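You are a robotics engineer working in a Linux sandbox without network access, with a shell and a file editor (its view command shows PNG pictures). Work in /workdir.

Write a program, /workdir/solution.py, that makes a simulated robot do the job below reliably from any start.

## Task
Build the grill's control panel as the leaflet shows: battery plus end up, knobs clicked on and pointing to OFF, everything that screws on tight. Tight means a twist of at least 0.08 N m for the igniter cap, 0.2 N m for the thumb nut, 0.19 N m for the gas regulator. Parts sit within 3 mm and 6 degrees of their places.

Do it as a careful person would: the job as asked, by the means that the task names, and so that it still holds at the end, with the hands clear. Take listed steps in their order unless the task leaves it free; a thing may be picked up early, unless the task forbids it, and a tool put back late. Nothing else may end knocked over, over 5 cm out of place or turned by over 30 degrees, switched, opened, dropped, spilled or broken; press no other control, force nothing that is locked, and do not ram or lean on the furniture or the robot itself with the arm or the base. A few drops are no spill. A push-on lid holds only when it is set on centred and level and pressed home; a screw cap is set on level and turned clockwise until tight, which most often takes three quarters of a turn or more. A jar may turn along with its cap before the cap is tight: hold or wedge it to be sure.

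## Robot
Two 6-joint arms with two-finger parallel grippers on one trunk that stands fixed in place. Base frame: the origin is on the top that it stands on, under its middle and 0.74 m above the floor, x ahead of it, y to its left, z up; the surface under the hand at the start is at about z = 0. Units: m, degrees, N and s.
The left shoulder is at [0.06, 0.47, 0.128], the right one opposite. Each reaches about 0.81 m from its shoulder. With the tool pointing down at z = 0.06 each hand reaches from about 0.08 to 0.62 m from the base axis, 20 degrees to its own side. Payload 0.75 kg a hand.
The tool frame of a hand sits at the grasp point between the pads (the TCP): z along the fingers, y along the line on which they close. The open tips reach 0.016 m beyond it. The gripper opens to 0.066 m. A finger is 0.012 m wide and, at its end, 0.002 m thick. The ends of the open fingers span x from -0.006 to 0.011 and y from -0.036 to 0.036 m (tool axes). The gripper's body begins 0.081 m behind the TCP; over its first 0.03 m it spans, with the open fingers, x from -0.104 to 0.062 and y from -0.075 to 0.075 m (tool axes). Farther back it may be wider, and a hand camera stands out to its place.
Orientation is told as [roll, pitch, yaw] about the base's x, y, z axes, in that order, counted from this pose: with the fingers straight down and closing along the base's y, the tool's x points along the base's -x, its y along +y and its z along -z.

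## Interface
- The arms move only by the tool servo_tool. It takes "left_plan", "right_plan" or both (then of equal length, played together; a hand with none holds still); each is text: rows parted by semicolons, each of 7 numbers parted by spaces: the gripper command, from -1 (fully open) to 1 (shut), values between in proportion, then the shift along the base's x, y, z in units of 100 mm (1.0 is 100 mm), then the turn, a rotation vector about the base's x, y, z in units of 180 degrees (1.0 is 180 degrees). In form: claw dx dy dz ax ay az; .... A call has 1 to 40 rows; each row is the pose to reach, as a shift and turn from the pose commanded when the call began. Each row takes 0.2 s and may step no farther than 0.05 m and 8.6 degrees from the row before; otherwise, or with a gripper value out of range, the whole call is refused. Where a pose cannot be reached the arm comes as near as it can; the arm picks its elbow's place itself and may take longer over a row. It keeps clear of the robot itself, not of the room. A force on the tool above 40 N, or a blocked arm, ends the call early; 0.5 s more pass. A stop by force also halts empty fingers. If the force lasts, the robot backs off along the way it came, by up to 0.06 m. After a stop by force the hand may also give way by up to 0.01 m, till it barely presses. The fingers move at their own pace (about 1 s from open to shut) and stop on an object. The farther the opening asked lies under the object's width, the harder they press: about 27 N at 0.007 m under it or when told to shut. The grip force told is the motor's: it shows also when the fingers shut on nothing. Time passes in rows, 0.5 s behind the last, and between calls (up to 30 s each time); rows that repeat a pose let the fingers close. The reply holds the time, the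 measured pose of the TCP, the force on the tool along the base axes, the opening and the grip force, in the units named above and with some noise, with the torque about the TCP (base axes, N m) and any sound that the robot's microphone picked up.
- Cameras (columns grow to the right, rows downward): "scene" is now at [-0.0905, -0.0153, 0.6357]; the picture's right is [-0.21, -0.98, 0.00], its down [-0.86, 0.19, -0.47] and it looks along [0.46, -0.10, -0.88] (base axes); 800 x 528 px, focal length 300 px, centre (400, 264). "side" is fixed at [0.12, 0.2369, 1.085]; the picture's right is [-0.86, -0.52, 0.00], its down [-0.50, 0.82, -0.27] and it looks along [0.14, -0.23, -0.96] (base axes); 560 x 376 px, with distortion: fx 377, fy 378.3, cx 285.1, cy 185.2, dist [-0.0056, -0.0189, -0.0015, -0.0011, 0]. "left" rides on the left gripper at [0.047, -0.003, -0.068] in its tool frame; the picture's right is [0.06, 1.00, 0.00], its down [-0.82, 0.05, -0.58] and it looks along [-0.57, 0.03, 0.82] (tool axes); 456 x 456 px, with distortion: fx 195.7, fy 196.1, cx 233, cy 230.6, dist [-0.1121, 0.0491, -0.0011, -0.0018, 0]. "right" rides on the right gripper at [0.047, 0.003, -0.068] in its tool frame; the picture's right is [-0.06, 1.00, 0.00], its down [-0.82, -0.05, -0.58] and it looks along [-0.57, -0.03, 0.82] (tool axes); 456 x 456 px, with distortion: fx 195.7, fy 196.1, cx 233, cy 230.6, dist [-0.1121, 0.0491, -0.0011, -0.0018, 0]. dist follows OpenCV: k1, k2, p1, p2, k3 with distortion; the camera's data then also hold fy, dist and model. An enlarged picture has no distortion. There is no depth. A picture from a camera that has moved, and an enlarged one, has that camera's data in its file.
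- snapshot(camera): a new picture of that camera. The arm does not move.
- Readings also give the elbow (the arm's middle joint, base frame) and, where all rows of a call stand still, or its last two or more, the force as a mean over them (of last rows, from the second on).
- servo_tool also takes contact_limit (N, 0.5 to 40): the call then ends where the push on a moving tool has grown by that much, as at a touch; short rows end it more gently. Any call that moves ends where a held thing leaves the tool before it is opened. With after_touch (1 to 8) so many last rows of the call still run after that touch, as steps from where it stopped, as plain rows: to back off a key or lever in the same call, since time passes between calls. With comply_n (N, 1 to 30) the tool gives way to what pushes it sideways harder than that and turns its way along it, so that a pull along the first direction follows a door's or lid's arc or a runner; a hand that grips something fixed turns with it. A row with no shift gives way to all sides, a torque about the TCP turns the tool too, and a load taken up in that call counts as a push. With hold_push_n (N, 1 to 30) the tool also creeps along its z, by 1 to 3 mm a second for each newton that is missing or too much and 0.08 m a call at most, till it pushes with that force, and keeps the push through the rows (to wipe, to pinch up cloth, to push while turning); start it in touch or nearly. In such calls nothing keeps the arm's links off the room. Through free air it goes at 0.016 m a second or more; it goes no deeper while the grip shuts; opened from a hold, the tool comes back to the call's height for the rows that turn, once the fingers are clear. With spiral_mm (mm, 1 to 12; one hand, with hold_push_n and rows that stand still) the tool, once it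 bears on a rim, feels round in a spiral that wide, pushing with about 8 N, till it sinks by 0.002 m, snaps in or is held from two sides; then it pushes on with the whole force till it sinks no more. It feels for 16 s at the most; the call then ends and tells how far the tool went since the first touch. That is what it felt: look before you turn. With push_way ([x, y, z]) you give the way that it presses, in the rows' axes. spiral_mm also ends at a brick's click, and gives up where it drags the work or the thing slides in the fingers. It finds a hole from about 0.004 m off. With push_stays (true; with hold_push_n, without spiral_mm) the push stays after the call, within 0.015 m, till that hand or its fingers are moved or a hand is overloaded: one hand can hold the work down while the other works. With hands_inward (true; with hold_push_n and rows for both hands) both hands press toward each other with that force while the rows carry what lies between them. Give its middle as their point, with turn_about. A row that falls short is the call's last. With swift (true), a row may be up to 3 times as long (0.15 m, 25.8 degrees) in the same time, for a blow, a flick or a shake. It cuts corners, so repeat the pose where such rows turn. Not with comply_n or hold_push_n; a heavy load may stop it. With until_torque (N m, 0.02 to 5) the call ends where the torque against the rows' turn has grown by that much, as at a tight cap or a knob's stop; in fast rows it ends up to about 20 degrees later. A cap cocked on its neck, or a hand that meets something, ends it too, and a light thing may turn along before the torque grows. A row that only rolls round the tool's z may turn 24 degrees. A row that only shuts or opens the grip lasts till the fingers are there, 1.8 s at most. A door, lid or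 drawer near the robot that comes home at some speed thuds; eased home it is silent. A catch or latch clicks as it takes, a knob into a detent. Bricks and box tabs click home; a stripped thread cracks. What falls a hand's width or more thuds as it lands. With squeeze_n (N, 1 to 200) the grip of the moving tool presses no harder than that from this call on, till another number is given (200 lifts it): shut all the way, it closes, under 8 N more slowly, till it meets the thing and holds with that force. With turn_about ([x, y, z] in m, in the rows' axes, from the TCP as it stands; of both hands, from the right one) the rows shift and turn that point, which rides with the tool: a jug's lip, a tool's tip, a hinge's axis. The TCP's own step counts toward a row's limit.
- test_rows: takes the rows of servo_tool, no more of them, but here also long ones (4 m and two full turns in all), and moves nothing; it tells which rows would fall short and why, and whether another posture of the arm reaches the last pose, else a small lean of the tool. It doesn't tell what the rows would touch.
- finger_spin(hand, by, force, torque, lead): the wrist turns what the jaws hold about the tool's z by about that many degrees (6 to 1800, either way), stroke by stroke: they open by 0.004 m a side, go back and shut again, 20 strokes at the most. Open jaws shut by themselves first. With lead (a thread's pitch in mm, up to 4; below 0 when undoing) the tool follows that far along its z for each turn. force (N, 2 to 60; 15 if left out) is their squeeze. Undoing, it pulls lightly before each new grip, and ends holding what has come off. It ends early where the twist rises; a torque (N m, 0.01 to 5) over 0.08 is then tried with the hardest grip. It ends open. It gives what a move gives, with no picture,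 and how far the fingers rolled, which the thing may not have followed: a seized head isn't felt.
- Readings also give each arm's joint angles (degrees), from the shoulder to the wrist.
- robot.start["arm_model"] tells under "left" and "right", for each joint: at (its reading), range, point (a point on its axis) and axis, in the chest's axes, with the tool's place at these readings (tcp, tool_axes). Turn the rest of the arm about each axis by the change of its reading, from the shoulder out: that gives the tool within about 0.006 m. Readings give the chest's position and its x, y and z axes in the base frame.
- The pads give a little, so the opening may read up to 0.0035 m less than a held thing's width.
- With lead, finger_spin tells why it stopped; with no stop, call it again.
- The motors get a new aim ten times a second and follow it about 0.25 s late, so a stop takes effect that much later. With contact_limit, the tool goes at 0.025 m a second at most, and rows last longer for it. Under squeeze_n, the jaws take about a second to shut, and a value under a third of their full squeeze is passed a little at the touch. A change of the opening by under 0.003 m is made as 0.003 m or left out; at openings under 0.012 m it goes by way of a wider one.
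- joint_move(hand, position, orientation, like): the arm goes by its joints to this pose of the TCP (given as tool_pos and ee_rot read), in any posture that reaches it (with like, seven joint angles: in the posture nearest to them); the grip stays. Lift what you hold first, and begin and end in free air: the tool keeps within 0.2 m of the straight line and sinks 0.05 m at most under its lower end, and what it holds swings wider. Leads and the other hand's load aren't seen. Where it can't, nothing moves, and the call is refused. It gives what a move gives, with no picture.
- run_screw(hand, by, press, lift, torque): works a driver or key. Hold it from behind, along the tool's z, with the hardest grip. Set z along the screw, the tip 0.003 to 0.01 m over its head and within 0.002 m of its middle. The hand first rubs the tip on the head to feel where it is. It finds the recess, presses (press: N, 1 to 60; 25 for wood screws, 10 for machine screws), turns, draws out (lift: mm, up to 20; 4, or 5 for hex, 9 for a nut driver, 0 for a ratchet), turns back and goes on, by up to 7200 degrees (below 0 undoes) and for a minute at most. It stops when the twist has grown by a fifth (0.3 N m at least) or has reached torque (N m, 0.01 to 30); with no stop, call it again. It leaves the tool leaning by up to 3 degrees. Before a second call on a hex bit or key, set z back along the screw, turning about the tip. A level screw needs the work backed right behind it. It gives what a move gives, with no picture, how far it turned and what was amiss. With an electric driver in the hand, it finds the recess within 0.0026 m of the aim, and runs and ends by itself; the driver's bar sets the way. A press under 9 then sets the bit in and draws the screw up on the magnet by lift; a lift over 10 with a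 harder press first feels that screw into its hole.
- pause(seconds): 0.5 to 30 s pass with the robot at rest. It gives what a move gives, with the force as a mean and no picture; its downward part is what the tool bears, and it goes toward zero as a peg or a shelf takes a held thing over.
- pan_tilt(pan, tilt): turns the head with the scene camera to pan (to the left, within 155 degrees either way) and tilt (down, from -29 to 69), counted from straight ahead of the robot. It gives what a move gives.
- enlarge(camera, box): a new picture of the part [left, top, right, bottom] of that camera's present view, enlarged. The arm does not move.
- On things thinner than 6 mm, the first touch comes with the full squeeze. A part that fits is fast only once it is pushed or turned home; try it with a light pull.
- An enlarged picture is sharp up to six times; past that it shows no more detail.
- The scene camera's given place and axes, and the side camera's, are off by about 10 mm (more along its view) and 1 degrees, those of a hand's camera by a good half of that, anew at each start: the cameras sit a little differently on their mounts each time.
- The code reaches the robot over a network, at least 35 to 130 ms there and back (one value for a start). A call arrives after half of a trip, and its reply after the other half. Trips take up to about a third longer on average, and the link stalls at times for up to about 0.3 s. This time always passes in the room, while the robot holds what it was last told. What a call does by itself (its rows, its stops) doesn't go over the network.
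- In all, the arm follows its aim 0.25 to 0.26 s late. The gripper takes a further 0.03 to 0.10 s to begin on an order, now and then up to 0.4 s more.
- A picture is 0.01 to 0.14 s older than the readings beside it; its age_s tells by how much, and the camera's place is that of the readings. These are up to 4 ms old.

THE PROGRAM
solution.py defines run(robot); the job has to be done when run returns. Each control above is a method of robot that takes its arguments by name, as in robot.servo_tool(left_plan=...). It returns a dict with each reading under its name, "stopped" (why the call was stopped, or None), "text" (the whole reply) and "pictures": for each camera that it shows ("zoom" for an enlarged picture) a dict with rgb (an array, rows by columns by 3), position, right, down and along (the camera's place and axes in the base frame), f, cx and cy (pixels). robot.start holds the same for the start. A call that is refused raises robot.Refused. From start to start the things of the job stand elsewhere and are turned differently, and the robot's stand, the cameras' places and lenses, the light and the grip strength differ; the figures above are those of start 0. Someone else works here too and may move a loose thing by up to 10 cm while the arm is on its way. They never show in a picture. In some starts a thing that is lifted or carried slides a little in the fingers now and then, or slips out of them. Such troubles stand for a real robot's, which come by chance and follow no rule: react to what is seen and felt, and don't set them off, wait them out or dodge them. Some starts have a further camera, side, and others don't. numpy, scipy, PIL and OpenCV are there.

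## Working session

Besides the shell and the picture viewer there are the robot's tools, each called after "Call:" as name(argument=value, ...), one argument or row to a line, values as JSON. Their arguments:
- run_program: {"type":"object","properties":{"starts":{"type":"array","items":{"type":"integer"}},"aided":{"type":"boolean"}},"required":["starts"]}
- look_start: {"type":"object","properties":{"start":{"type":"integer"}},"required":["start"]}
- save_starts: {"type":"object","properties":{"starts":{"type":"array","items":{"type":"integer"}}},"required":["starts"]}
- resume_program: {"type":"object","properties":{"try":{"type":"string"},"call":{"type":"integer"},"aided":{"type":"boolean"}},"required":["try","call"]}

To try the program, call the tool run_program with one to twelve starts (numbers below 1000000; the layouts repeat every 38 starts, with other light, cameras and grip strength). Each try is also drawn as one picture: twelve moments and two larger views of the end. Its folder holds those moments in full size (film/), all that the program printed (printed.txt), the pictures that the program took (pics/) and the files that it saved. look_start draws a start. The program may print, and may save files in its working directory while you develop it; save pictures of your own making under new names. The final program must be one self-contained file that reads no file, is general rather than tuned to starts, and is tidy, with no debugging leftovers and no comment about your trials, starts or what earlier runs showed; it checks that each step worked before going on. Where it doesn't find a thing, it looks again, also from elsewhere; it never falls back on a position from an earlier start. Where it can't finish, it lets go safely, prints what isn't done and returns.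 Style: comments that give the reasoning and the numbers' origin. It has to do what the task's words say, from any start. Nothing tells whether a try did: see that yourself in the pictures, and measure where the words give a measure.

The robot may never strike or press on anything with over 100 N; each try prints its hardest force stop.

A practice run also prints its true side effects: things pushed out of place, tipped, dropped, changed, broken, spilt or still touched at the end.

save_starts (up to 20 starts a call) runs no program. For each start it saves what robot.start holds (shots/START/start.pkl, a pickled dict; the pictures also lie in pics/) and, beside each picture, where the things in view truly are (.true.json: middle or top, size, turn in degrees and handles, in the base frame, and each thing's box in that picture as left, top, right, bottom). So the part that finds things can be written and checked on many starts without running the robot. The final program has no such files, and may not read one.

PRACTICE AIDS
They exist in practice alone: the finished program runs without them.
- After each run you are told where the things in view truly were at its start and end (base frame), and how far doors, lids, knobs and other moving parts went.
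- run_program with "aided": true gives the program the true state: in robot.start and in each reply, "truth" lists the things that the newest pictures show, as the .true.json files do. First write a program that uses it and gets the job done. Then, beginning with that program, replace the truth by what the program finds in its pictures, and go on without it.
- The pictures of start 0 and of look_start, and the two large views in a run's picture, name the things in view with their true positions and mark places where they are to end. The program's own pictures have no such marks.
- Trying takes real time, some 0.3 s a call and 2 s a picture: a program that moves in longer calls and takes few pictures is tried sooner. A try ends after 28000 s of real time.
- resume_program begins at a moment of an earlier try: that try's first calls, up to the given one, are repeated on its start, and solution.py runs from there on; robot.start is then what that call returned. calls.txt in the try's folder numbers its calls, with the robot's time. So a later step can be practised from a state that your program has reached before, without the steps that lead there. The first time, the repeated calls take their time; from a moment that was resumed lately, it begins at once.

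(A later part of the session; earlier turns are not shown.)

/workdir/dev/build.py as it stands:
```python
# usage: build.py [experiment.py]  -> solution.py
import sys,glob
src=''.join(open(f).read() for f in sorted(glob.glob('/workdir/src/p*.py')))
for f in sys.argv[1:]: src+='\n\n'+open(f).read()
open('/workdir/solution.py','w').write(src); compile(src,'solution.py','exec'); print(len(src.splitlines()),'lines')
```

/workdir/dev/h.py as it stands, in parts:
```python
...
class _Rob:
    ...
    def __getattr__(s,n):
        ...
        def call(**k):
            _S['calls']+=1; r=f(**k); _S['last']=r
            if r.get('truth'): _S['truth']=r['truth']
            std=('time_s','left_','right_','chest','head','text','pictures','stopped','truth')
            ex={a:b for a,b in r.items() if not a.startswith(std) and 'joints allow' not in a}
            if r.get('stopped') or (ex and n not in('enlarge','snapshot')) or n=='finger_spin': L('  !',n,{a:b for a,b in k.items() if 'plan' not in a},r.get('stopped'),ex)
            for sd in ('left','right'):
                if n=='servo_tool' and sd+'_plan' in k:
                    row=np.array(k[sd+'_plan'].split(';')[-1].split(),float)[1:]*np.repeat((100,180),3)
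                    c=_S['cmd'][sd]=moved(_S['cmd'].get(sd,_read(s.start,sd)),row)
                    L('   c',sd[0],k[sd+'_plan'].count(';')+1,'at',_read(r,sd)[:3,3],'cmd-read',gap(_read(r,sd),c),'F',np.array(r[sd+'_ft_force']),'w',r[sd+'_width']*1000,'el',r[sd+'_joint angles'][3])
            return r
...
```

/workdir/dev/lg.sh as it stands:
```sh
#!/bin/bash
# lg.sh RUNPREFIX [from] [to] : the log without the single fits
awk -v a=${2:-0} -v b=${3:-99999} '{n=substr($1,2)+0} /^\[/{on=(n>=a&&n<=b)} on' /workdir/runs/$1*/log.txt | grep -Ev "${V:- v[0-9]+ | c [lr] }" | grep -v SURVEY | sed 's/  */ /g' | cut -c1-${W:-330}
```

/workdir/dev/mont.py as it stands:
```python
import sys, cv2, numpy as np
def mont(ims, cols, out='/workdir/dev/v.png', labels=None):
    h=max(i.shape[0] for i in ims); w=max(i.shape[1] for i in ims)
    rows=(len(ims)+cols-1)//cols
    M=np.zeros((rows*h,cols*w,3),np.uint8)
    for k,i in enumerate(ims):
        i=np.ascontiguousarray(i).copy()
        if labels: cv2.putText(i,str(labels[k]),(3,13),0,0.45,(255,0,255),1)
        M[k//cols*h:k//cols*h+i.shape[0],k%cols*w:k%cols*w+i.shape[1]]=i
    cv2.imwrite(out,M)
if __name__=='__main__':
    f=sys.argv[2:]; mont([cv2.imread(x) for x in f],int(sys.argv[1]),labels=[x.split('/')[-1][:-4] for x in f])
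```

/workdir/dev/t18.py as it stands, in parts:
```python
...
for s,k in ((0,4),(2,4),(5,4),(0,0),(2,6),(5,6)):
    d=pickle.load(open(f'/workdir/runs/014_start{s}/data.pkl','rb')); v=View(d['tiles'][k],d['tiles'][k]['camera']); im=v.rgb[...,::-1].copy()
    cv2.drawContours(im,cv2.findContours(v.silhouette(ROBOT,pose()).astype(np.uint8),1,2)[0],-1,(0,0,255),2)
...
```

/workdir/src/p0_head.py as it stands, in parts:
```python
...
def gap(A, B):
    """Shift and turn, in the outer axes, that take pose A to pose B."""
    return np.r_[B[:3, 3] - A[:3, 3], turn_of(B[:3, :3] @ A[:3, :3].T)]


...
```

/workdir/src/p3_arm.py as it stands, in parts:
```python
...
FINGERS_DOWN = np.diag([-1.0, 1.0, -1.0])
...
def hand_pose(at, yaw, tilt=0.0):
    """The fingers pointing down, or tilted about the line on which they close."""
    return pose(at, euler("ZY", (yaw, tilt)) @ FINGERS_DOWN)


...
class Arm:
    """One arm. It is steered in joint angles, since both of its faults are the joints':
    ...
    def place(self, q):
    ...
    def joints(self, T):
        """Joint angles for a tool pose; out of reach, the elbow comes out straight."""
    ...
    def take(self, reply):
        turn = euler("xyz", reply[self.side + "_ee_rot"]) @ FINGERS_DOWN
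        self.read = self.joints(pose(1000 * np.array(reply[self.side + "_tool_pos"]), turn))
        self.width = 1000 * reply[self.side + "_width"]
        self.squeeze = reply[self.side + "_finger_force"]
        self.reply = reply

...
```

```bash
cd /workdir; W=220 bash dev/lg.sh 017 | grep -v "^ *File\|^ [a-z~]"; V=XXX W=150 bash dev/lg.sh 017 205 266 | grep -v "^ *File\|^ [a-z~]" | grep "v[0-9]\| c "
```

```text
[68] STATE 0 t None
[68] PICK valve left tilt 0 w 23.5 [285.3 286.4] q [-38.7 0.9 129.6 -0.1 49.5 -42.9]
[78] picked w 23.2 F 27.3 hold-nominal [-0.5 -0.1 -0.9 0.4 0.2 -0.5]
[78] ALIGN [-57. 0. 20.] q [-58.2 35.9 70.5 0.4 73.8 -59.2]
[84] aligned [ 0.1 0.2 15.6 0.1 0.1 0.1] hold-nominal [-0.4 -0.1 -1. 0.4 0.3 -0.3] TRUE [-57.8 8. 66. ] foot 35 yaw -1 tilt 0
[86] lowered 1.12 [ 0.1 -0.1 1.1 0. -0. -0. ] F [ 1.1 -1.2 13.6]
[90] MOUNTED valve [-0.1 -0. 0.1 -0. 0.1 0.5] TRUE [-56.8 8. 51. ] foot 20 yaw -1 tilt 0
[90] STATE 1 t None
[90] PICK valve left tilt 0 w 21.5 [217.2 10.1] q [-70.8 32.8 79.8 -0.3 67.7 -26.1]
[102] picked w 21.4 F 27.1 hold-nominal [ 0.8 0. -1.2 -0.1 -0.3 -0.1]
[102] ALIGN [ 5. 0. 20.] q [ -61.3 47.6 49.2 -0.1 82.9 -152.5]
[110] aligned [ 0.3 0.7 13.4 0.1 -0. 0. ] hold-nominal [ 0.8 0.1 -1.3 -0.2 -0.5 -0.1] TRUE [ 3.2 6.9 64. ] foot 33 yaw -1 tilt 0
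[112] lowered 0.56 [ 0.4 -0.9 0.6 -0.3 -0.2 0.1] F [ 5.2 -7.5 10.8]
[116] MOUNTED valve [ 0.7 -0.4 0.2 0.1 -0.3 1.1] TRUE [ 4.2 6.9 51. ] foot 20 yaw -1 tilt 0
[116] STATE 2 t None
[116] PICK valve left tilt 15 w 23.5 [ 97.4 169.7] q [ -73.4 -2. 135. -20. 40.8 -106.3]
[126] picked w 23.2 F 26.7 hold-nominal [ 0.7 -0.1 -0.8 -0.2 0.1 -0. ]
[126] SETDOWN [480. 420.]
[134] set [ 1.4 0. 1.4 -0.6 -0.2 0.5]
[134] PICK valve left tilt 15 w 21.5 [481.4 420. ] q [ 1.3 21.6 100.5 -18.2 59.3 -79.7]
[144] picked w 21.4 F 26.7 hold-nominal [ 0.1 0. -0. 0.1 -0.5 -0.3]
[144] ALIGN [67. 0. 20.] q [ -61.5 50. 45.8 -7.5 70.5 -150.9]
[153] aligned [-0.4 0.1 12.6 0.4 0.1 0. ] hold-nominal [ 0.6 -0. 0. -0. -0.1 -0.2] TRUE [67.2 5.7 62. ] foot 31 yaw -1 tilt 1
[155] lowered 1.81 [ 0.5 1.1 1.8 -0.5 -0.2 0.1] F [ 0.7 -1.6 3. ]
[159] MOUNTED valve [-0.4 -0.1 0. 0.4 0.3 1.4] TRUE [67.3 6.7 51. ] foot 20 yaw -1 tilt 0
[159] STATE 3 t None
[159] PICK igniter left tilt 0 w 20.5 [374.9 233.8] q [-36.3 15.2 105.5 -0.2 59.5 -84.7]
[170] picked w 20.0 F 26.6 hold-nominal [ 0.4 -0.1 -1.2 0.1 0. -0. ]
[170] SETDOWN [240. 20.]
[178] set [ 0.1 0.3 2.1 0.7 0.2 -0.2]
[178] PICK igniter right tilt 5 w 20.5 [240.1 20.3] q [ 67.8 34.8 72.8 4.7 68.8 126.4]
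[192] picked w 19.6 F 27.1 hold-nominal [ 1.6 0. -2.7 -0.2 0.4 0.3]
[192] ALIGN [133. 0. 20.] q [ 46.7 15.8 101.1 4.7 61.1 117.8]
[200] aligned [ 0.4 -0.1 12.9 -0. 0.1 -0.1] hold-nominal [ 2.4 0.4 -2.8 -0.6 1.2 0.5] TRUE [133. -1.6 56. ] foot 30 yaw -180 tilt 1
[202] lowered 2.8 [ 1.4 0.5 2.8 0.5 -0.5 0.1] F [ 0.2 -2.1 16.8]
[204] ! servo_tool {'hold_push_n': 10, 'push_way': [0, 0, -1], 'spiral_mm': 3} None {'the right tool went since the first touch': [0.0002, 0.0004, -0.0002]}
[204] pushed z 67.13 F [-6.6 -8.4 10.1]
[208] MOUNTED igniter [-1.1 0.4 1.1 -0.4 0.5 -1.5] TRUE [132.1 0.4 46. ] foot 20 yaw -180 tilt 0
[208] STATE 4 t None
[208] PICK panel left tilt 5 w 58 [510.8 109.9] q [-40.6 58.8 34. 4.7 89.7 57.5]
[225] picked w 57.7 F 26.7 hold-nominal [ 0. 0. -1.4 -0.3 -0.4 -0. ]
[225] ALIGN [35. 0. 44.] q [ -61.9 51. 40.9 -2.2 83.2 -153. ]
[234] aligned [-0.5 -0. 18.2 -0.1 0.1 0. ] hold-nominal [ 0.3 -0.1 -1.3 -0.3 -0.3 -0.1] TRUE [34. -1.2 69. ] foot 61 yaw 0 tilt 0
[235] lowered 14.14 [ 0. -0.4 14.1 -0.8 -0.3 -0. ] F [-4.2 6. -6.2]
[237] ! servo_tool {'hold_push_n': 10, 'push_way': [0, 0, -1], 'spiral_mm': 3} stopped in row 5 (left hand): it sank and bears again, or is held from two sides; the commanded pose is now the measured one {'the left tool 
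[237] pushed z 68.79 F [-5.9 11.8 -4.6]
[241] MOUNTED panel [-0.7 0.3 0.2 0.1 0.3 0.4] TRUE [34. -0.2 52. ] foot 45 yaw 0 tilt 0
[241] STATE 5 t None
[241] PICK thumb nut right tilt 10 w 24.5 [ 374.1 -532.7] q [-11.6 13. 115.9 0.6 60.9 3.1]
[254] picked w 23.9 F 27.4 hold-nominal [ 1.4 -0. 1. -0.1 -0. 0.4]
[254] SETDOWN [420. 20.]
[262] set [ 0.6 1. 2.3 0.4 -0.2 -0.2]
[262] PICK thumb nut left tilt 0 w 24.5 [420.6 21. ] q [-51.5 53.9 42.5 0.4 83.8 128.7]
[266] SETBACK the thumb nut is not where it was
[266] Traceback (most recent call last):
<run_path>.Setback: the thumb nut is not where it was

[205] c r 2 at [ 339.1 -155.3 66.2] cmd-read [-0.2 1.1 -2.1 0.7 0.4 0.5] F [-6.3 -8.8 10.7] w 19.6 el 100.7
[206] c r 1 at [ 339.5 -155.5 61.6] cmd-read [-0.6 1.3 2.5 1.1 0.4 0.6] F [-0.5 -1.4 4. ] w 30.6 el 100.6
[207] c r 5 at [ 338.7 -155.5 81.1] cmd-read [ 1.5 2.3 16.2 2.3 -0.9 0.1] F [ 0.2 1. -5.3] w 30.6 el 98.2
[208] v44 sight_work sup 0.8 752 moved [-0.4 -1.5 -0.5 -0.2 0.1 -0.2]
[208] v45 mount sup 0.86 368 moved [ 0.3 1.2 1.1 0.5 0.4 -1.6]
[209] c r 13 at [ 323.5 -514.7 266. ] cmd-read [-3.8 -2.3 5.2 -0.6 -0.3 0.2] F [ 4.4 -1.6 1.2] w 30.6 el 100.4
[210] c l 1 at [319.5 511. 272.5] cmd-read [ 0.5 -0.5 -6.7 1.1 0.1 -0.2] F [1.8 0. 2.1] w 66.0 el 99.5
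[211] c l 19 at [513.3 108.7 33.6] cmd-read [ 3.7 -2.1 -2.4 -0.1 -2. -0.2] F [-5.3 4.1 1.4] w 66.0 el 28.0
[212] v46 sight sup 1.0 482 moved [-0.7 -1.8 1.5 -0.4 0.4 -0.2]
[213] c l 2 at [514. 106.3 28.8] cmd-read [ 3.1 -4.5 15.5 -1. -3.1 -0.2] F [ 14.5 -12.7 -1. ] w 66.0 el 29.7
[214] c l 2 at [514.1 103.6 40.7] cmd-read [ 2.7 -4.3 15. -1.1 -3. -0.3] F [ 15.6 -11.9 -0.2] w 66.0 el 28.5
[215] c l 2 at [511.8 105.5 34.7] cmd-read [ 3.5 -3.8 14.8 -1.1 -3. -0.4] F [ 15.6 -13. -0.8] w 66.0 el 30.1
[216] c l 4 at [511.7 105.7 19.8] cmd-read [ 4.5 -3.7 12.9 -0.9 -2.9 0.3] F [11.1 -9.3 -0.5] w 66.0 el 32.8
[217] v47 sight sup 1.0 469 moved [-0.1 -0.1 0.1 0. 0.2 0. ]
[218] c l 2 at [513.2 104. 22.4] cmd-read [ 4.1 -1.4 2.8 -0.4 -2.3 0.5] F [ 6.5 -5. 0.7] w 66.0 el 32.4
[219] c l 2 at [513.3 104.1 22.3] cmd-read [ 4.6 -1.5 1. -0.1 -2.2 0.1] F [-3.4 1.4 1.2] w 66.0 el 32.4
[220] c l 2 at [514.2 103.9 21.5] cmd-read [ 3.1 -1.1 -2.1 0.2 -1.8 -0.2] F [ 2.5 -2.4 1.9] w 66.0 el 32.3
[221] c l 2 at [512.1 105.7 16.9] cmd-read [ 3.1 -2.3 -1.3 -0.1 -2. -0.2] F [ 3.7 -3.1 1.9] w 66.0 el 31.7
[222] c l 2 at [512.1 105.5 16.1] cmd-read [ 4.4 -4.2 7.9 -0.8 -2.8 -0.4] F [ 0.4 -0.6 -1. ] w 65.8 el 32.4
[223] c l 1 at [512.9 104.9 19.3] cmd-read [ 3.6 -3.6 4.7 -0.5 -2.7 -0.2] F [ 5.1 -4.4 -1.7] w 57.7 el 31.8
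[224] c l 4 at [513.7 104.2 29.7] cmd-read [ 4. -3.9 9.5 -0.6 -2.9 -0.3] F [ 1.6 -1. -3.3] w 57.7 el 30.0
[225] v48 sight_held sup 0.99 467 moved [ 0.3 0. -2.2 -0.1 -0.4 0. ]
[226] c l 31 at [277.2 -52.9 106.6] cmd-read [-0.2 -3.7 19.1 -3.7 -0.1 0. ] F [ 7.3 -17.4 -1.3] w 57.7 el 39.6
[227] v49 sight_held sup 0.89 466 moved [ 0.5 0.1 0.5 0. -0.1 0.1]
[228] v50 sight_work sup 0.77 1013 moved [-0.5 1.3 -0.7 0.4 -0.1 0. ]
[229] c l 7 at [334.5 -52.3 86.5] cmd-read [ 1.3 -3.3 18.8 -3.5 -0.4 -0.3] F [ 9.4 -18.2 -1.3] w 57.7 el 35.6
[230] v51 sight_held sup 0.97 467 moved [-0.2 -0.2 -0.5 -0.1 0.2 -0.1]
[231] c l 5 at [333.1 -52.1 79.1] cmd-read [ 0.2 -4.3 13.7 -3.1 -0.3 -0.8] F [ 7.6 -12.2 -1.6] w 57.7 el 37.0
[232] c l 5 at [333. -53.6 86.1] cmd-read [ 0.8 -3.1 11.9 -3.2 -0.2 -0.3] F [ 6.2 -10.3 -1.5] w 57.7 el 35.8
[233] c l 4 at [332.4 -52.2 78. ] cmd-read [ 2.9 -2.5 15. -3.5 -0.2 0.3] F [ 8. -14. -1.5] w 57.7 el 37.3
[234] c l 5 at [332.9 -52.1 78. ] cmd-read [ 3.4 -2.5 16.7 -3.4 -0.3 0.2] F [ 8.4 -16. -1.6] w 57.7 el 37.6
[235] c l 6 at [333.3 -52.3 73.9] cmd-read [ 3.6 -1.9 7.3 -2.3 0.1 0.1] F [-4.2 6. -6.2] w 57.7 el 40.3
[236] c l 2 at [333.4 -52.3 71.3] cmd-read [ 3.5 -2.5 10. -2.6 0. 0.1] F [ 7.9 -14.5 1.2] w 57.7 el 40.8
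[237] c l 5 at [334. -51.6 68. ] cmd-read [ 2.9 -3.2 13.3 0.9 1.2 -0.6] F [-5.9 11.8 -4.6] w 57.5 el 49.8
[238] c l 2 at [334.1 -51.6 68. ] cmd-read [ 2.8 -3.2 13.3 0.9 1.2 -0.7] F [-6.6 11.3 -4.1] w 57.5 el 49.7
[239] c l 1 at [335. -52.6 68.3] cmd-read [ 1.9 -2.2 13. 1.1 1.4 -0.9] F [ 3. -4.9 1.7] w 66.0 el 49.7
[240] c l 4 at [334.8 -52.8 84. ] cmd-read [ 2.7 -2.9 24.1 0.4 0.7 -1.2] F [-0.5 1.2 -3.7] w 66.0 el 46.7
[241] v52 sight_work sup 0.73 811 moved [-0.7 0.4 1.1 -0.2 0.2 0. ]
[241] v53 mount sup 0.97 468 moved [ 0.3 0.7 0.2 0.4 -0.1 0.4]
[242] c l 18 at [323.1 511.4 271.6] cmd-read [-3.5 0.5 5.8 2.5 -3.1 -1.3] F [6.4 1.1 2.9] w 66.0 el 98.7
[243] c r 1 at [ 321.2 -514.3 267.1] cmd-read [-1.5 -2.7 4.1 -0.5 -0.2 0.2] F [0.3 0.2 1.2] w 44.4 el 100.7
[244] c r 8 at [ 384.9 -535.4 42.8] cmd-read [-2.1 -3.2 0.4 -0.4 0.3 0.1] F [ 1.1 -0.3 2.4] w 44.4 el 113.6
[245] v54 sight sup 0.89 146 moved [ 1.5 0.3 1.6 0. 0. -0. ]
[246] c r 2 at [ 384.8 -536.4 37.8] cmd-read [-1.6 -2.4 1.3 -0.5 -0.1 -0.1] F [0.7 0.7 3.6] w 44.4 el 114.1
[247] c r 2 at [ 385.1 -536.1 26.5] cmd-read [-1.3 -1.3 1. -0.6 0.2 0.2] F [1.3 0. 3.4] w 44.4 el 115.3
[248] v55 sight sup 0.68 147 moved [-0.3 0.1 0.8 0. -0.1 0. ]
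[249] c r 2 at [ 384. -536. 22.2] cmd-read [-0.5 -0.9 1.3 -0.6 0.4 0.3] F [ 1.5 -0.2 3.1] w 44.4 el 115.7
[250] c r 2 at [ 384.2 -534.4 20.5] cmd-read [ 3.5 -2.8 4.8 -0.4 -0.1 0.5] F [-5.1 0.7 1.1] w 44.4 el 115.7
[251] c r 2 at [ 385.7 -534.8 22.2] cmd-read [ 3.1 -4.3 5.8 -0.1 -0.5 0. ] F [-4.6 0.6 0.1] w 44.4 el 115.2
[252] c r 1 at [ 386.6 -535.7 22.9] cmd-read [ 2.2 -3.4 5.1 -0.2 -0.3 0. ] F [-4. 1.6 -0.4] w 23.9 el 115.0
[253] c r 4 at [ 386.5 -535.8 31.6] cmd-read [ 4. -3.8 12.2 -0.6 -1.2 0.3] F [-0.2 -0.1 -6. ] w 23.9 el 114.5
[254] v56 sight_held sup 0.79 116 moved [ 0.1 -0. -0.1 -0. -0. -0. ]
[255] c r 22 at [423.7 13.9 23. ] cmd-read [-0.4 -0.2 12.1 1.6 -0.3 0.3] F [ 7.5 10.5 6.4] w 23.9 el 36.6
[256] v57 sight_held sup 0.68 115 moved [-0.6 -0. -0.2 -0. 0.1 -0. ]
[257] c r 2 at [424.9 17.5 23.2] cmd-read [ 0.5 1.2 27. 2.9 -1.2 0.3] F [12.1 16.4 -1.5] w 23.9 el 40.8
[258] c r 4 at [424.4 18. 23.2] cmd-read [-0.9 1.5 21.9 2.6 -0.9 0.6] F [11.8 14. 0.4] w 23.9 el 42.8
[259] c r 2 at [424.4 17.9 23.2] cmd-read [-0.3 1.2 21.9 2.5 -0.9 0.2] F [10.4 12.7 0.9] w 23.9 el 43.0
[260] c r 1 at [424. 17. 18.7] cmd-read [ 0.1 2.1 26.4 2.5 -0.9 0.3] F [11.6 15. -1.6] w 35.0 el 44.0
[261] c r 4 at [424.2 18.4 40.8] cmd-read [ 1.4 2.1 29.8 2.9 -1.6 0.4] F [ 3.3 3.3 -3.4] w 35.0 el 40.9
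[262] v58 sight sup 0.66 146 moved [-0.4 0.9 -0.3 -0.1 0. -0. ]
[263] c r 19 at [ 325.5 -515.3 278.1] cmd-read [-5.2 -2.2 4.9 -0.7 -0.3 0.5] F [ 6.6 -1.5 2.7] w 35.0 el 97.0
[264] c l 1 at [320.6 512. 271.6] cmd-read [-1. -0.1 5.8 2.5 -3.2 -1. ] F [ 2.9 -0.1 -0.2] w 43.9 el 99.0
[265] c l 29 at [421.4 22.7 38.1] cmd-read [ 2.8 -2.6 14.3 -3.5 1.5 -1. ] F [-1.1 1.3 -0.9] w 43.9 el 35.9
[266] v59 sight sup 0.08 155 moved [-30.8 11.4 0.1 -0. -0. -0. ]
```

```bash
cd /workdir && python3 - <<'E'
exec(open('/workdir/dev/vt.py').read())
import json
np.set_printoptions(precision=1)
log=open('runs/017_start0/log.txt').read().splitlines()
at={}
for l in log:
    m=re.match(r'\[(\d+)\]\s+c ([lr]) (\d+) at \[([^\]]*)\] cmd-read \[([^\]]*)\].* el (\S+)',l)
    if m: at[int(m[1])]=(m[2],int(m[3]),np.array(m[4].split(),float),np.array(m[5].split(),float),float(m[6]))
fs=sorted(glob.glob('runs/017_start0/pics/*.json')); print(len(fs),fs[-3:]); 
st=pickle.load(open('shots/0/start.pkl','rb'))
class F: start=st
A={s[0]:Arm(F,s) for s in('left','right')}
S=pickle.load(open('runs/017_start0/state0.pkl','rb'))
for a,v in zip(A.values(),S['arms']): a.__dict__.update(v)
for l in log:
    m=re.match(r'\[(\d+)\]\s+v(\d+) (\w+)',l)
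    if m and int(m[1])-1 in at and int(m[1])>68:
        d=pickle.load(open(f'runs/017_start0/views/{m[2]}.pkl','rb')); s,n,p,c,el=at[int(m[1])-1]; a=A[s]
        q=a.place(a.joints(d['tool'])-a.error)[:3,3]
        print(m[1],m[3],s,n,'creep',q-p,'el',el,'cmd-read',c[:3])
E
```

```text
103 ['runs/017_start0/pics/293_zoom.json', 'runs/017_start0/pics/299_zoom.json', 'runs/017_start0/pics/304_zoom.json']
71 sight l 10 creep [0.4 0.2 0.2] el 123.3 cmd-read [  0.7  -1.7 -10. ]
74 sight l 6 creep [ 0.2  0.1 -0. ] el 128.8 cmd-read [ 0.9 -1.5 -9.8]
78 sight_held l 4 creep [ 0.5  0.2 -0. ] el 129.0 cmd-read [ 6.3 -5.  -0.3]
80 sight_held l 11 creep [ 0.4 -0.3 -0. ] el 49.5 cmd-read [ 1.1 -1.1 -3.3]
83 sight_held l 8 creep [ 0.3  0.1 -0. ] el 68.9 cmd-read [ 0.8 -2.6 -6.2]
90 sight_work l 7 creep [ 0.2 -0.   0.2] el 63.7 cmd-read [ 2.  -3.9 12.9]
90 mount l 7 creep [ 0.2 -0.   0.2] el 63.7 cmd-read [ 2.  -3.9 12.9]
93 sight l 10 creep [-0.3 -0.5 -0.5] el 73.6 cmd-read [ 1.7 -2.1 -7.3]
97 sight l 6 creep [-0.2 -0.5  0.1] el 79.4 cmd-read [ 0.3 -2.7 -6.7]
102 sight_held l 5 creep [-0.  -0.6  0.2] el 78.8 cmd-read [ 3.8 -7.  12.9]
104 sight_held l 22 creep [-0.4  0.8 -0.2] el 44.2 cmd-read [ 1.8 -0.4  7.8]
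107 sight_held l 8 creep [-0.5  0.6  0.2] el 47.7 cmd-read [ 0.7 -4.3  9.5]
116 sight_work l 7 creep [-0.5  0.8  0.6] el 39.4 cmd-read [ 1.3 -2.5  6.6]
116 mount l 7 creep [-0.5  0.8  0.6] el 39.4 cmd-read [ 1.3 -2.5  6.6]
119 sight l 11 creep [ 0.1  0.5 -0.2] el 128.6 cmd-read [-0.6 -1.1 -9.8]
122 sight l 6 creep [ 0.   0.7 -0.4] el 134.3 cmd-read [-0.  -1.2 -9.8]
126 sight_held l 4 creep [-0.1  0.4  0.1] el 134.5 cmd-read [ 2.2 -6.8 -0.2]
128 sight_held l 18 creep [-0.4 -0.2 -0.6] el 81.3 cmd-read [ 2.6 -0.6 -7.3]
134 sight l 7 creep [ 0.  -0.2 -0.1] el 77.6 cmd-read [ 4.8 -1.5  7.9]
137 sight l 16 creep [-0.5  0.9 -0.2] el 93.9 cmd-read [ 1.4 -0.8 -7.7]
140 sight l 6 creep [-0.3  0.8  0.1] el 100.5 cmd-read [ 1.8  0.1 -7.6]
144 sight_held l 4 creep [-0.5  0.6  0.1] el 99.2 cmd-read [ 6.9 -1.1  7.3]
146 sight_held l 17 creep [-0.4  0.6 -0.5] el 48.1 cmd-read [ 2.5 -1.2  2.1]
149 sight_held l 8 creep [-0.6  0.6 -0.4] el 43.5 cmd-read [ 0.6 -3.3 -3.1]
159 sight_work l 7 creep [-0.7  0.5  1.2] el 36.8 cmd-read [ 1.4 -2.8  8.2]
159 mount l 7 creep [-0.7  0.5  1.2] el 36.8 cmd-read [ 1.4 -2.8  8.2]
162 sight l 12 creep [-0.3  0.4  0.1] el 101.4 cmd-read [ 1.9 -0.4 -7.5]
165 sight l 4 creep [-0.   0.4 -0.1] el 104.8 cmd-read [ 1.2 -1.8 -8.6]
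170 sight_held l 5 creep [-0.   0.5  0.3] el 104.3 cmd-read [ 6.1 -3.7  5.1]
172 sight_held l 13 creep [-0.1  0.2 -0. ] el 78.7 cmd-read [ 1.3 -1.6 -7.6]
178 sight l 5 creep [-0.1  0.4  0. ] el 77.9 cmd-read [ 3.4 -5.1 11. ]
182 sight r 18 creep [-0.2  0.1 -0.2] el 68.3 cmd-read [ 0.8  1.1 -0.8]
186 sight r 5 creep [-0.4  0.4 -0.3] el 72.9 cmd-read [ 0.5  2.8 -1.3]
192 sight_held r 4 creep [-0.1  0.1  0. ] el 71.0 cmd-read [ 2.2  6.3 18.5]
194 sight_held r 11 creep [-0.1  0.1 -0.2] el 94.3 cmd-read [1.3 2.1 0.4]
197 sight_held r 7 creep [-0.6  0.  -0.1] el 99.7 cmd-read [ 0.5  1.5 -2.5]
208 sight_work r 5 creep [-0.4  0.4  0.1] el 98.2 cmd-read [ 1.5  2.3 16.2]
208 mount r 5 creep [-0.4  0.4  0.1] el 98.2 cmd-read [ 1.5  2.3 16.2]
212 sight l 19 creep [-0.6 -0.6 -0. ] el 28.0 cmd-read [ 3.7 -2.1 -2.4]
217 sight l 4 creep [-0.4 -0.8  0.2] el 32.8 cmd-read [ 4.5 -3.7 12.9]
225 sight_held l 4 creep [-0.8 -0.8  0. ] el 30.0 cmd-read [ 4.  -3.9  9.5]
227 sight_held l 31 creep [-0.7  0.7  0.1] el 39.6 cmd-read [-0.2 -3.7 19.1]
230 sight_held l 7 creep [-0.3  0.7 -0. ] el 35.6 cmd-read [ 1.3 -3.3 18.8]
241 sight_work l 4 creep [-0.4  0.6  0.2] el 46.7 cmd-read [ 2.7 -2.9 24.1]
241 mount l 4 creep [-0.4  0.6  0.2] el 46.7 cmd-read [ 2.7 -2.9 24.1]
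245 sight r 8 creep [ 0.1 -0.2 -0.1] el 113.6 cmd-read [-2.1 -3.2  0.4]
248 sight r 2 creep [ 0.2 -0.1 -0.6] el 115.3 cmd-read [-1.3 -1.3  1. ]
254 sight_held r 4 creep [-0.1  0.   0.2] el 114.5 cmd-read [ 4.  -3.8 12.2]
256 sight_held r 22 creep [-0.5  0.4  0.2] el 36.6 cmd-read [-0.4 -0.2 12.1]
262 sight r 4 creep [-0.4  0.2 -0.2] el 40.9 cmd-read [ 1.4  2.1 29.8]
266 sight l 29 creep [-1.1 -0.2  0.2] el 35.9 cmd-read [ 2.8 -2.6 14.3]
```

```bash
cd /workdir && cat > dev/e_lag.py <<'E'
import pickle
def run(robot):
    np.set_printoptions(precision=2,suppress=True,linewidth=200)
    rng=np.random.default_rng(1); out=[]
    for side in ('left','right'):
        a=Arm(robot,side); sg=1 if side=='left' else -1
        def jm(T):
            r=robot.joint_move(hand=side,position=(T[:3,3]/1000).tolist(),orientation=Rotation.from_matrix(T[:3,:3]@FINGERS_DOWN).as_euler('xyz',degrees=True).tolist(),like=a.reply[side+'_joint angles'])
            a.take(r); return r
        cmd=a.place(a.read); before=a.read.copy(); r=jm(cmd); print(side,'jm',a.read-before,r['stopped'],r['time_s'],[k for k in r if not k.startswith(('left','right','chest'))])
        def to(q,extra=0):
            global_cmd=cmd_box[0]; q0=a.joints(global_cmd); n=int(np.abs(q-q0).max()/3)+1
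            aims=[a.place(q0+(q-q0)*(k+1)/n) for k in range(n)]+[a.place(q)]*extra
            for f in range(0,len(aims),40):
                rows=aims[f:f+40]
                plan=";".join(" ".join(f"{v:.5f}" for v in (-1,*(gap(cmd_box[0],T)/np.repeat((100,180),3)))) for T in rows)
                b=a.read.copy(); r=robot.servo_tool(**{side+'_plan':plan}); a.take(r); cmd_box[0]=rows[-1]
                if r['stopped'] or any('reach' in k for k in r): print('!',r['text'][:200])
            r1=a.read.copy(); a.take(robot.pause(seconds=1))
            out.append((side,q0,q,b,r1,a.read.copy(),np.array(a.reply[side+'_ft_force'])))
        cmd_box=[cmd]
        to(a.joints(hand_pose(a.shoulder*(1,1,0)+(300,0,260),0)))
        for r_,z,yaw,tilt in [(260,150,0,0),(380,150,90,0),(480,150,-90,0),(530,150,150,0),(550,150,0,0),(600,150,0,-25)][::1]:
            q=a.joints(hand_pose(a.shoulder*(1,1,0)+(r_,0,z),yaw,tilt)); to(q)
            for k in range(8): to(q+1.3*rng.choice((-1,1),6))
        to(a.joints(hand_pose(a.shoulder*(1,1,0)+(300,0,260),0)))
        b=a.read.copy(); jm(cmd_box[0]); print('again',a.read-b)
    pickle.dump(out,open('data.pkl','wb'))
E
python3 dev/build.py dev/e_lag.py
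```

```text
1491 lines
```

Call:
run_program(
  starts=[0,1],
)

```text
start 0: the program crashed; ended at 114 s after 64 calls; force stops 0; side effects: none; picture: runs/018_start0/film.png
truly, at the start (base frame, m): gas manifold middle [0.334, -0.022, 0.036], turned -88.0 degrees; gas valve middle [0.107, 0.174, 0.031], turned -41.0 degrees; knob bezel middle [0.062, 0.322, 0.007], turned -112.0 degrees; gas valve middle [0.218, 0.005, 0.031], turned 135.0 degrees; knob bezel middle [0.258, -0.274, 0.007], turned 110.0 degrees; gas valve middle [0.296, 0.287, 0.031], turned -85.0 degrees; knob bezel middle [0.128, -0.364, 0.007], turned 174.0 degrees; spark igniter middle [0.379, 0.234, 0.026], turned 108.0 degrees; igniter battery middle [0.239, -0.059, 0.025], turned 58.0 degrees; front panel middle [0.515, 0.11, 0.007], turned 82.0 degrees; burner knob middle [0.451, -0.195, 0.013], turned -26.0 degrees; burner knob middle [0.473, -0.383, 0.013], turned -172.0 degrees; burner knob middle [0.311, -0.393, 0.013], turned 17.0 degrees; thumb nut middle [0.385, -0.269, 0.008], turned 143.0 degrees; thumb nut middle [0.381, -0.533, 0.008], turned 136.0 degrees; igniter cap middle [0.108, 0.005, 0.015], turned -161.0 degrees
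truly, at the end (base frame, m): gas manifold middle [0.334, -0.022, 0.036], turned -88.0 degrees; gas valve middle [0.107, 0.174, 0.031], turned -41.0 degrees; knob bezel middle [0.062, 0.322, 0.007], turned -112.0 degrees; gas valve middle [0.218, 0.005, 0.031], turned 135.0 degrees; knob bezel middle [0.258, -0.274, 0.007], turned 110.0 degrees; gas valve middle [0.296, 0.287, 0.031], turned -85.0 degrees; knob bezel middle [0.128, -0.364, 0.007], turned 174.0 degrees; spark igniter middle [0.379, 0.234, 0.026], turned 108.0 degrees; igniter battery middle [0.239, -0.059, 0.025], turned 58.0 degrees; front panel middle [0.515, 0.11, 0.007], turned 82.0 degrees; burner knob middle [0.451, -0.195, 0.013], turned -26.0 degrees; burner knob middle [0.473, -0.383, 0.013], turned -172.0 degrees; burner knob middle [0.311, -0.393, 0.013], turned 17.0 degrees; thumb nut middle [0.385, -0.269, 0.008], turned 143.0 degrees; thumb nut middle [0.381, -0.533, 0.008], turned 136.0 degrees; igniter cap middle [0.108, 0.005, 0.015], turned -161.0 degrees
left jm [-0.03  0.14  0.63  0.07 -0.33 -0.01] None 0.8 ['stopped', 'text', 'time_s', 'head pan, tilt', 'pictures']
Traceback (most recent call last):
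  File "solution.py", line 1488, in run
    for k in range(8): to(q+1.3*rng.choice((-1,1),6))
                       ~~^^^^^^^^^^^^^^^^^^^^^^^^^^^^
  File "solution.py", line 1480, in to
    b=a.read.copy(); r=robot.servo_tool(**{side+'_plan':plan}); a.take(r); cmd_box[0]=rows[-1]
                       ~~~~~~~~~~~~~~~~^^^^^^^^^^^^^^^^^^^^^^^
Refused: row 1 steps farther than a row can; nothing moved

start 1: the program crashed; ended at 110 s after 64 calls; force stops 0; side effects: none; picture: runs/018_start1/film.png
truly, at the start (base frame, m): gas manifold middle [0.333, -0.084, 0.036], turned -92.0 degrees; gas valve middle [0.248, 0.221, 0.031], turned -92.0 degrees; knob bezel middle [0.266, 0.383, 0.007], turned 21.0 degrees; gas valve middle [0.486, 0.2, 0.031], turned -30.0 degrees; knob bezel middle [0.378, 0.167, 0.007], turned 20.0 degrees; gas valve middle [0.223, 0.131, 0.031], turned -148.0 degrees; knob bezel middle [0.084, -0.059, 0.007], turned -33.0 degrees; spark igniter middle [0.106, 0.194, 0.026], turned -73.0 degrees; igniter battery middle [0.184, -0.09, 0.025], turned -98.0 degrees; front panel middle [0.462, -0.027, 0.007], turned -89.0 degrees; burner knob middle [0.31, -0.396, 0.013], turned 44.0 degrees; burner knob middle [0.475, -0.429, 0.013], turned -109.0 degrees; burner knob middle [0.259, -0.456, 0.013], turned -9.0 degrees; thumb nut middle [0.538, -0.078, 0.008], turned -33.0 degrees; thumb nut middle [0.16, 0.006, 0.008], turned -49.0 degrees; igniter cap middle [0.175, -0.342, 0.015], turned -43.0 degrees
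truly, at the end (base frame, m): gas manifold middle [0.333, -0.084, 0.036], turned -92.0 degrees; gas valve middle [0.248, 0.221, 0.031], turned -92.0 degrees; knob bezel middle [0.266, 0.383, 0.007], turned 21.0 degrees; gas valve middle [0.486, 0.2, 0.031], turned -30.0 degrees; knob bezel middle [0.378, 0.167, 0.007], turned 20.0 degrees; gas valve middle [0.223, 0.131, 0.031], turned -148.0 degrees; knob bezel middle [0.084, -0.059, 0.007], turned -33.0 degrees; spark igniter middle [0.106, 0.194, 0.026], turned -73.0 degrees; igniter battery middle [0.184, -0.09, 0.025], turned -98.0 degrees; front panel middle [0.462, -0.027, 0.007], turned -89.0 degrees; burner knob middle [0.31, -0.396, 0.013], turned 44.0 degrees; burner knob middle [0.475, -0.429, 0.013], turned -109.0 degrees; burner knob middle [0.259, -0.456, 0.013], turned -9.0 degrees; thumb nut middle [0.538, -0.078, 0.008], turned -33.0 degrees; thumb nut middle [0.16, 0.006, 0.008], turned -49.0 degrees; igniter cap middle [0.175, -0.342, 0.015], turned -43.0 degrees
left jm [ 0.05  0.14  0.06 -0.02  0.02  0.05] None 0.8 ['stopped', 'text', 'time_s', 'head pan, tilt', 'pictures']
Traceback (most recent call last):
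  File "solution.py", line 1488, in run
    for k in range(8): to(q+1.3*rng.choice((-1,1),6))
                       ~~^^^^^^^^^^^^^^^^^^^^^^^^^^^^
  File "solution.py", line 1480, in to
    b=a.read.copy(); r=robot.servo_tool(**{side+'_plan':plan}); a.take(r); cmd_box[0]=rows[-1]
                       ~~~~~~~~~~~~~~~~^^^^^^^^^^^^^^^^^^^^^^^
Refused: row 1 steps farther than a row can; nothing moved
```

```bash
cd /workdir && sed -i 's/n=int(np.abs(q-q0).max()\/3)+1/g=gap(global_cmd,a.place(q)); n=int(max(np.abs(q-q0).max()\/3,length(g[:3])\/30,length(g[3:])\/5))+1/' dev/e_lag.py && python3 dev/build.py dev/e_lag.py
```

```text
1491 lines
```

Call:
run_program(
  starts=[1],
  aided=true,
)

```text
start 1: the program ran to its end; ended at 382 s after 235 calls; force stops 0; side effects: none; picture: runs/019_start1/film.png
truly, at the start (base frame, m): gas manifold middle [0.333, -0.084, 0.036], turned -92.0 degrees; gas valve middle [0.248, 0.221, 0.031], turned -92.0 degrees; knob bezel middle [0.266, 0.383, 0.007], turned 21.0 degrees; gas valve middle [0.486, 0.2, 0.031], turned -30.0 degrees; knob bezel middle [0.378, 0.167, 0.007], turned 20.0 degrees; gas valve middle [0.223, 0.131, 0.031], turned -148.0 degrees; knob bezel middle [0.084, -0.059, 0.007], turned -33.0 degrees; spark igniter middle [0.106, 0.194, 0.026], turned -73.0 degrees; igniter battery middle [0.184, -0.09, 0.025], turned -98.0 degrees; front panel middle [0.462, -0.027, 0.007], turned -89.0 degrees; burner knob middle [0.31, -0.396, 0.013], turned 44.0 degrees; burner knob middle [0.475, -0.429, 0.013], turned -109.0 degrees; burner knob middle [0.259, -0.456, 0.013], turned -9.0 degrees; thumb nut middle [0.538, -0.078, 0.008], turned -33.0 degrees; thumb nut middle [0.16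, 0.006, 0.008], turned -49.0 degrees; igniter cap middle [0.175, -0.342, 0.015], turned -43.0 degrees
truly, at the end (base frame, m): gas manifold middle [0.333, -0.084, 0.036], turned -92.0 degrees; gas valve middle [0.248, 0.221, 0.031], turned -92.0 degrees; knob bezel middle [0.266, 0.383, 0.007], turned 21.0 degrees; gas valve middle [0.486, 0.2, 0.031], turned -30.0 degrees; knob bezel middle [0.378, 0.167, 0.007], turned 20.0 degrees; gas valve middle [0.223, 0.131, 0.031], turned -148.0 degrees; knob bezel middle [0.084, -0.059, 0.007], turned -33.0 degrees; spark igniter middle [0.106, 0.194, 0.026], turned -73.0 degrees; igniter battery middle [0.184, -0.09, 0.025], turned -98.0 degrees; front panel middle [0.462, -0.027, 0.007], turned -89.0 degrees; burner knob middle [0.31, -0.396, 0.013], turned 44.0 degrees; burner knob middle [0.475, -0.429, 0.013], turned -109.0 degrees; burner knob middle [0.259, -0.456, 0.013], turned -9.0 degrees; thumb nut middle [0.538, -0.078, 0.008], turned -33.0 degrees; thumb nut middle [0.16, 0.006, 0.008], turned -49.0 degrees; igniter cap middle [0.175, -0.342, 0.015], turned -43.0 degrees
left jm [ 0.05  0.14  0.06 -0.02  0.02  0.05] None 0.8 ['stopped', 'text', 'time_s', 'head pan, tilt', 'truth', 'pictures']
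again [ 0.   -0.02  0.02  0.   -0.    0.  ]
right jm [ 0.06  0.1   0.1  -0.15  0.04  0.03] None 192.1 ['stopped', 'text', 'time_s', 'head pan, tilt', 'truth', 'pictures']
again [-0.    0.01 -0.03  0.    0.12 -0.  ]
```

```bash
cd /workdir && cat > dev/t21.py <<'E'
exec(open('/workdir/dev/vt.py').read())
out=pickle.load(open('runs/019_start1/data.pkl','rb'))
for side in('left','right'):
    o=[x for x in out if x[0]==side][1:-1]
    for p in range(6):
        g=o[9*p:9*p+9]; q=np.array([x[2] for x in g]); q0=np.array([x[1] for x in g]); r1=np.array([x[4] for x in g]); r2=np.array([x[5] for x in g])
        d=np.sign(np.round(q-q0,1)); lag=q-r2
        print(side,q[0].round(0),'creep',np.abs(r2-r1).mean(0))
        with np.errstate(all='ignore'):
            up=np.array([lag[1:,j][d[1:,j]>0].mean() for j in range(6)]); dn=np.array([lag[1:,j][d[1:,j]<0].mean() for j in range(6)])
            sd=np.array([np.std(np.r_[lag[1:,j][d[1:,j]>0]-up[j],lag[1:,j][d[1:,j]<0]-dn[j]]) for j in range(6)])
        print('    bias',(up+dn)/2,'play',(up-dn)/2,'sd',sd)
    if side=='left':
        for x in o[27:45]: print(np.sign(np.round(x[2]-x[1],1)).astype(int),x[2]-x[5])
E
python3 dev/t21.py 2>/dev/null
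```

```text
left [  0. -17. 123.   0.  74.   0.] creep [0.03 0.04 0.09 0.06 0.07 0.04]
    bias [ 0.06 -0.39 -0.56 -0.05 -0.03  0.02] play [0.17 0.49 0.36 0.23 0.03 0.01] sd [0.14 0.   0.09 0.08 0.09 0.1 ]
left [  0.   5.  98.   0.  76. -90.] creep [0.02 0.05 0.13 0.01 0.05 0.03]
    bias [-0.13 -0.82 -0.48 -0.01  0.04 -0.23] play [0.14 0.58 0.39 0.22 0.27 0.27] sd [0.04 0.04 0.14 0.07 0.11 0.01]
left [ 0. 25. 70.  0. 85. 90.] creep [0.01 0.07 0.12 0.05 0.06 0.03]
    bias [ 0.05 -0.97 -0.53 -0.    0.07  0.05] play [-0.02  0.74  0.25  0.12  0.21  0.16] sd [0.08 0.2  0.28 0.11 0.22 0.18]
left [   0.   38.   48.    0.   94. -150.] creep [0.01 0.1  0.15 0.03 0.2  0.04]
    bias [-0.12 -0.99 -0.85  0.01  0.03 -0.05] play [-0.04  0.85  0.05  0.23  0.1  -0.03] sd [0.09 0.19 0.62 0.14 0.56 0.03]
left [  0.  45.  35.   0. 100.   0.] creep [0.02 0.14 0.24 0.05 0.09 0.02]
    bias [-0.07 -1.42 -0.15  0.04  0.06 -0.12] play [-0.04  0.78  0.2   0.32  0.05  0.14] sd [0.05 0.48 0.78 0.04 0.37 0.06]
left [ 0. 34. 59.  0. 62.  0.] creep [0.02 0.06 0.13 0.03 0.12 0.03]
    bias [ 0.1  -1.32 -0.5  -0.04  0.01 -0.  ] play [-0.05  0.81  0.45  0.3   0.14  0.11] sd [0.15 0.09 0.18 0.01 0.19 0.18]
[-1  1 -1  1  1 -1] [-0.27 -0.37 -1.04  0.29  0.31 -0.25]
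[-1  1  1 -1  1  1] [-0.15  0.2  -1.75 -0.04  0.81 -0.1 ]
[ 1 -1 -1  1 -1  0] [-0.2  -1.8  -1.26  0.24 -0.07 -0.26]
[0 1 0 0 0 0] [-0.19 -0.19 -1.09  0.24  0.16 -0.24]
[-1 -1  1  0  1 -1] [ 0.02 -1.91  0.06 -0.05 -0.55 -0.05]
[ 1  1 -1 -1  0  1] [-0.26 -0.41 -0.54 -0.39 -0.3  -0.06]
[-1 -1  0  0  0 -1] [-0.11 -2.06 -0.53  0.08 -0.15  0.02]
[0 1 1 0 0 0] [ 0.04 -0.16 -0.68 -0.12  0.23  0.2 ]
[ 1 -1  0  0  0  0] [-0.02 -1.61 -0.89  0.04  0.22  0.02]
[-1  1 -1  1  1  1] [-0.1  -0.43 -0.92  0.11  0.26  0.42]
[ 1 -1 -1  1  1 -1] [-0.14 -1.74 -1.28  0.41  0.4  -0.21]
[-1  1  1  0 -1  0] [-0.08 -0.12 -0.8   0.03  0.48  0.03]
[ 1  0 -1  0  0  1] [-0.18 -0.84 -0.2  -0.12 -0.13  0.1 ]
[-1 -1  1  0  1 -1] [ 0.01 -2.27  0.06 -0.15  0.19 -0.28]
[ 1  1 -1 -1 -1  0] [-0.02 -1.51  0.95 -0.29 -0.72  0.15]
[-1 -1  1  0  1  1] [-0.02 -2.69  0.9   0.04 -0.14 -0.05]
[ 0  1  0  0 -1 -1] [ 0.02 -0.32 -0.62 -0.06  0.26 -0.29]
[ 0 -1 -1  1  1  0] [-0.08 -2.09 -0.84  0.31  0.01 -0.27]
right [  0. -17. 123.   0.  74.   0.] creep [0.02 0.02 0.07 0.03 0.06 0.07]
    bias [ 0.04 -0.51 -0.3   0.02   nan  0.04] play [0.24 0.51 0.26 0.16  nan 0.15] sd [0.17 0.03 0.04 0.05 0.   0.25]
right [  0.   5.  98.   0.  76. -90.] creep [0.02 0.04 0.07 0.03 0.04 0.03]
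    bias [ 0.04 -0.57 -0.73  0.05 -0.11  0.24] play [0.02 0.67 0.15 0.2  0.33 0.13] sd [0.06 0.   0.14 0.1  0.1  0.33]
right [ 0. 25. 70.  0. 85. 90.] creep [0.   0.05 0.06 0.01 0.05 0.03]
    bias [ 0.07 -0.98 -0.45 -0.03 -0.    0.04] play [0.02 0.74 0.31 0.15 0.24 0.24] sd [0.1  0.15 0.33 0.15 0.28 0.14]
right [   0.   38.   48.    0.   94. -150.] creep [0.01 0.05 0.08 0.05 0.07 0.01]
    bias [-0.07 -1.13 -0.66  0.05  0.07 -0.08] play [0.03 0.79 0.78 0.21 0.25 0.24] sd [0.09 0.23 0.   0.02 0.25 0.09]
right [  0.  45.  35.   0. 100.   0.] creep [0.02 0.15 0.2  0.   0.18 0.03]
    bias [ 0.01 -1.35 -0.19  0.1  -0.3   0.06] play [-0.06  0.79  0.18  0.29  0.16  0.28] sd [0.1  0.21 0.12 0.02 0.06 0.12]
right [ 0. 34. 59.  0. 62.  0.] creep [0.01 0.06 0.08 0.05 0.09 0.03]
    bias [ 0.14 -1.21 -1.08 -0.02  0.1   0.06] play [-0.05  0.74  0.61  0.19  0.07 -0.1 ] sd [0.07 0.3  0.29 0.1  0.14 0.  ]
```

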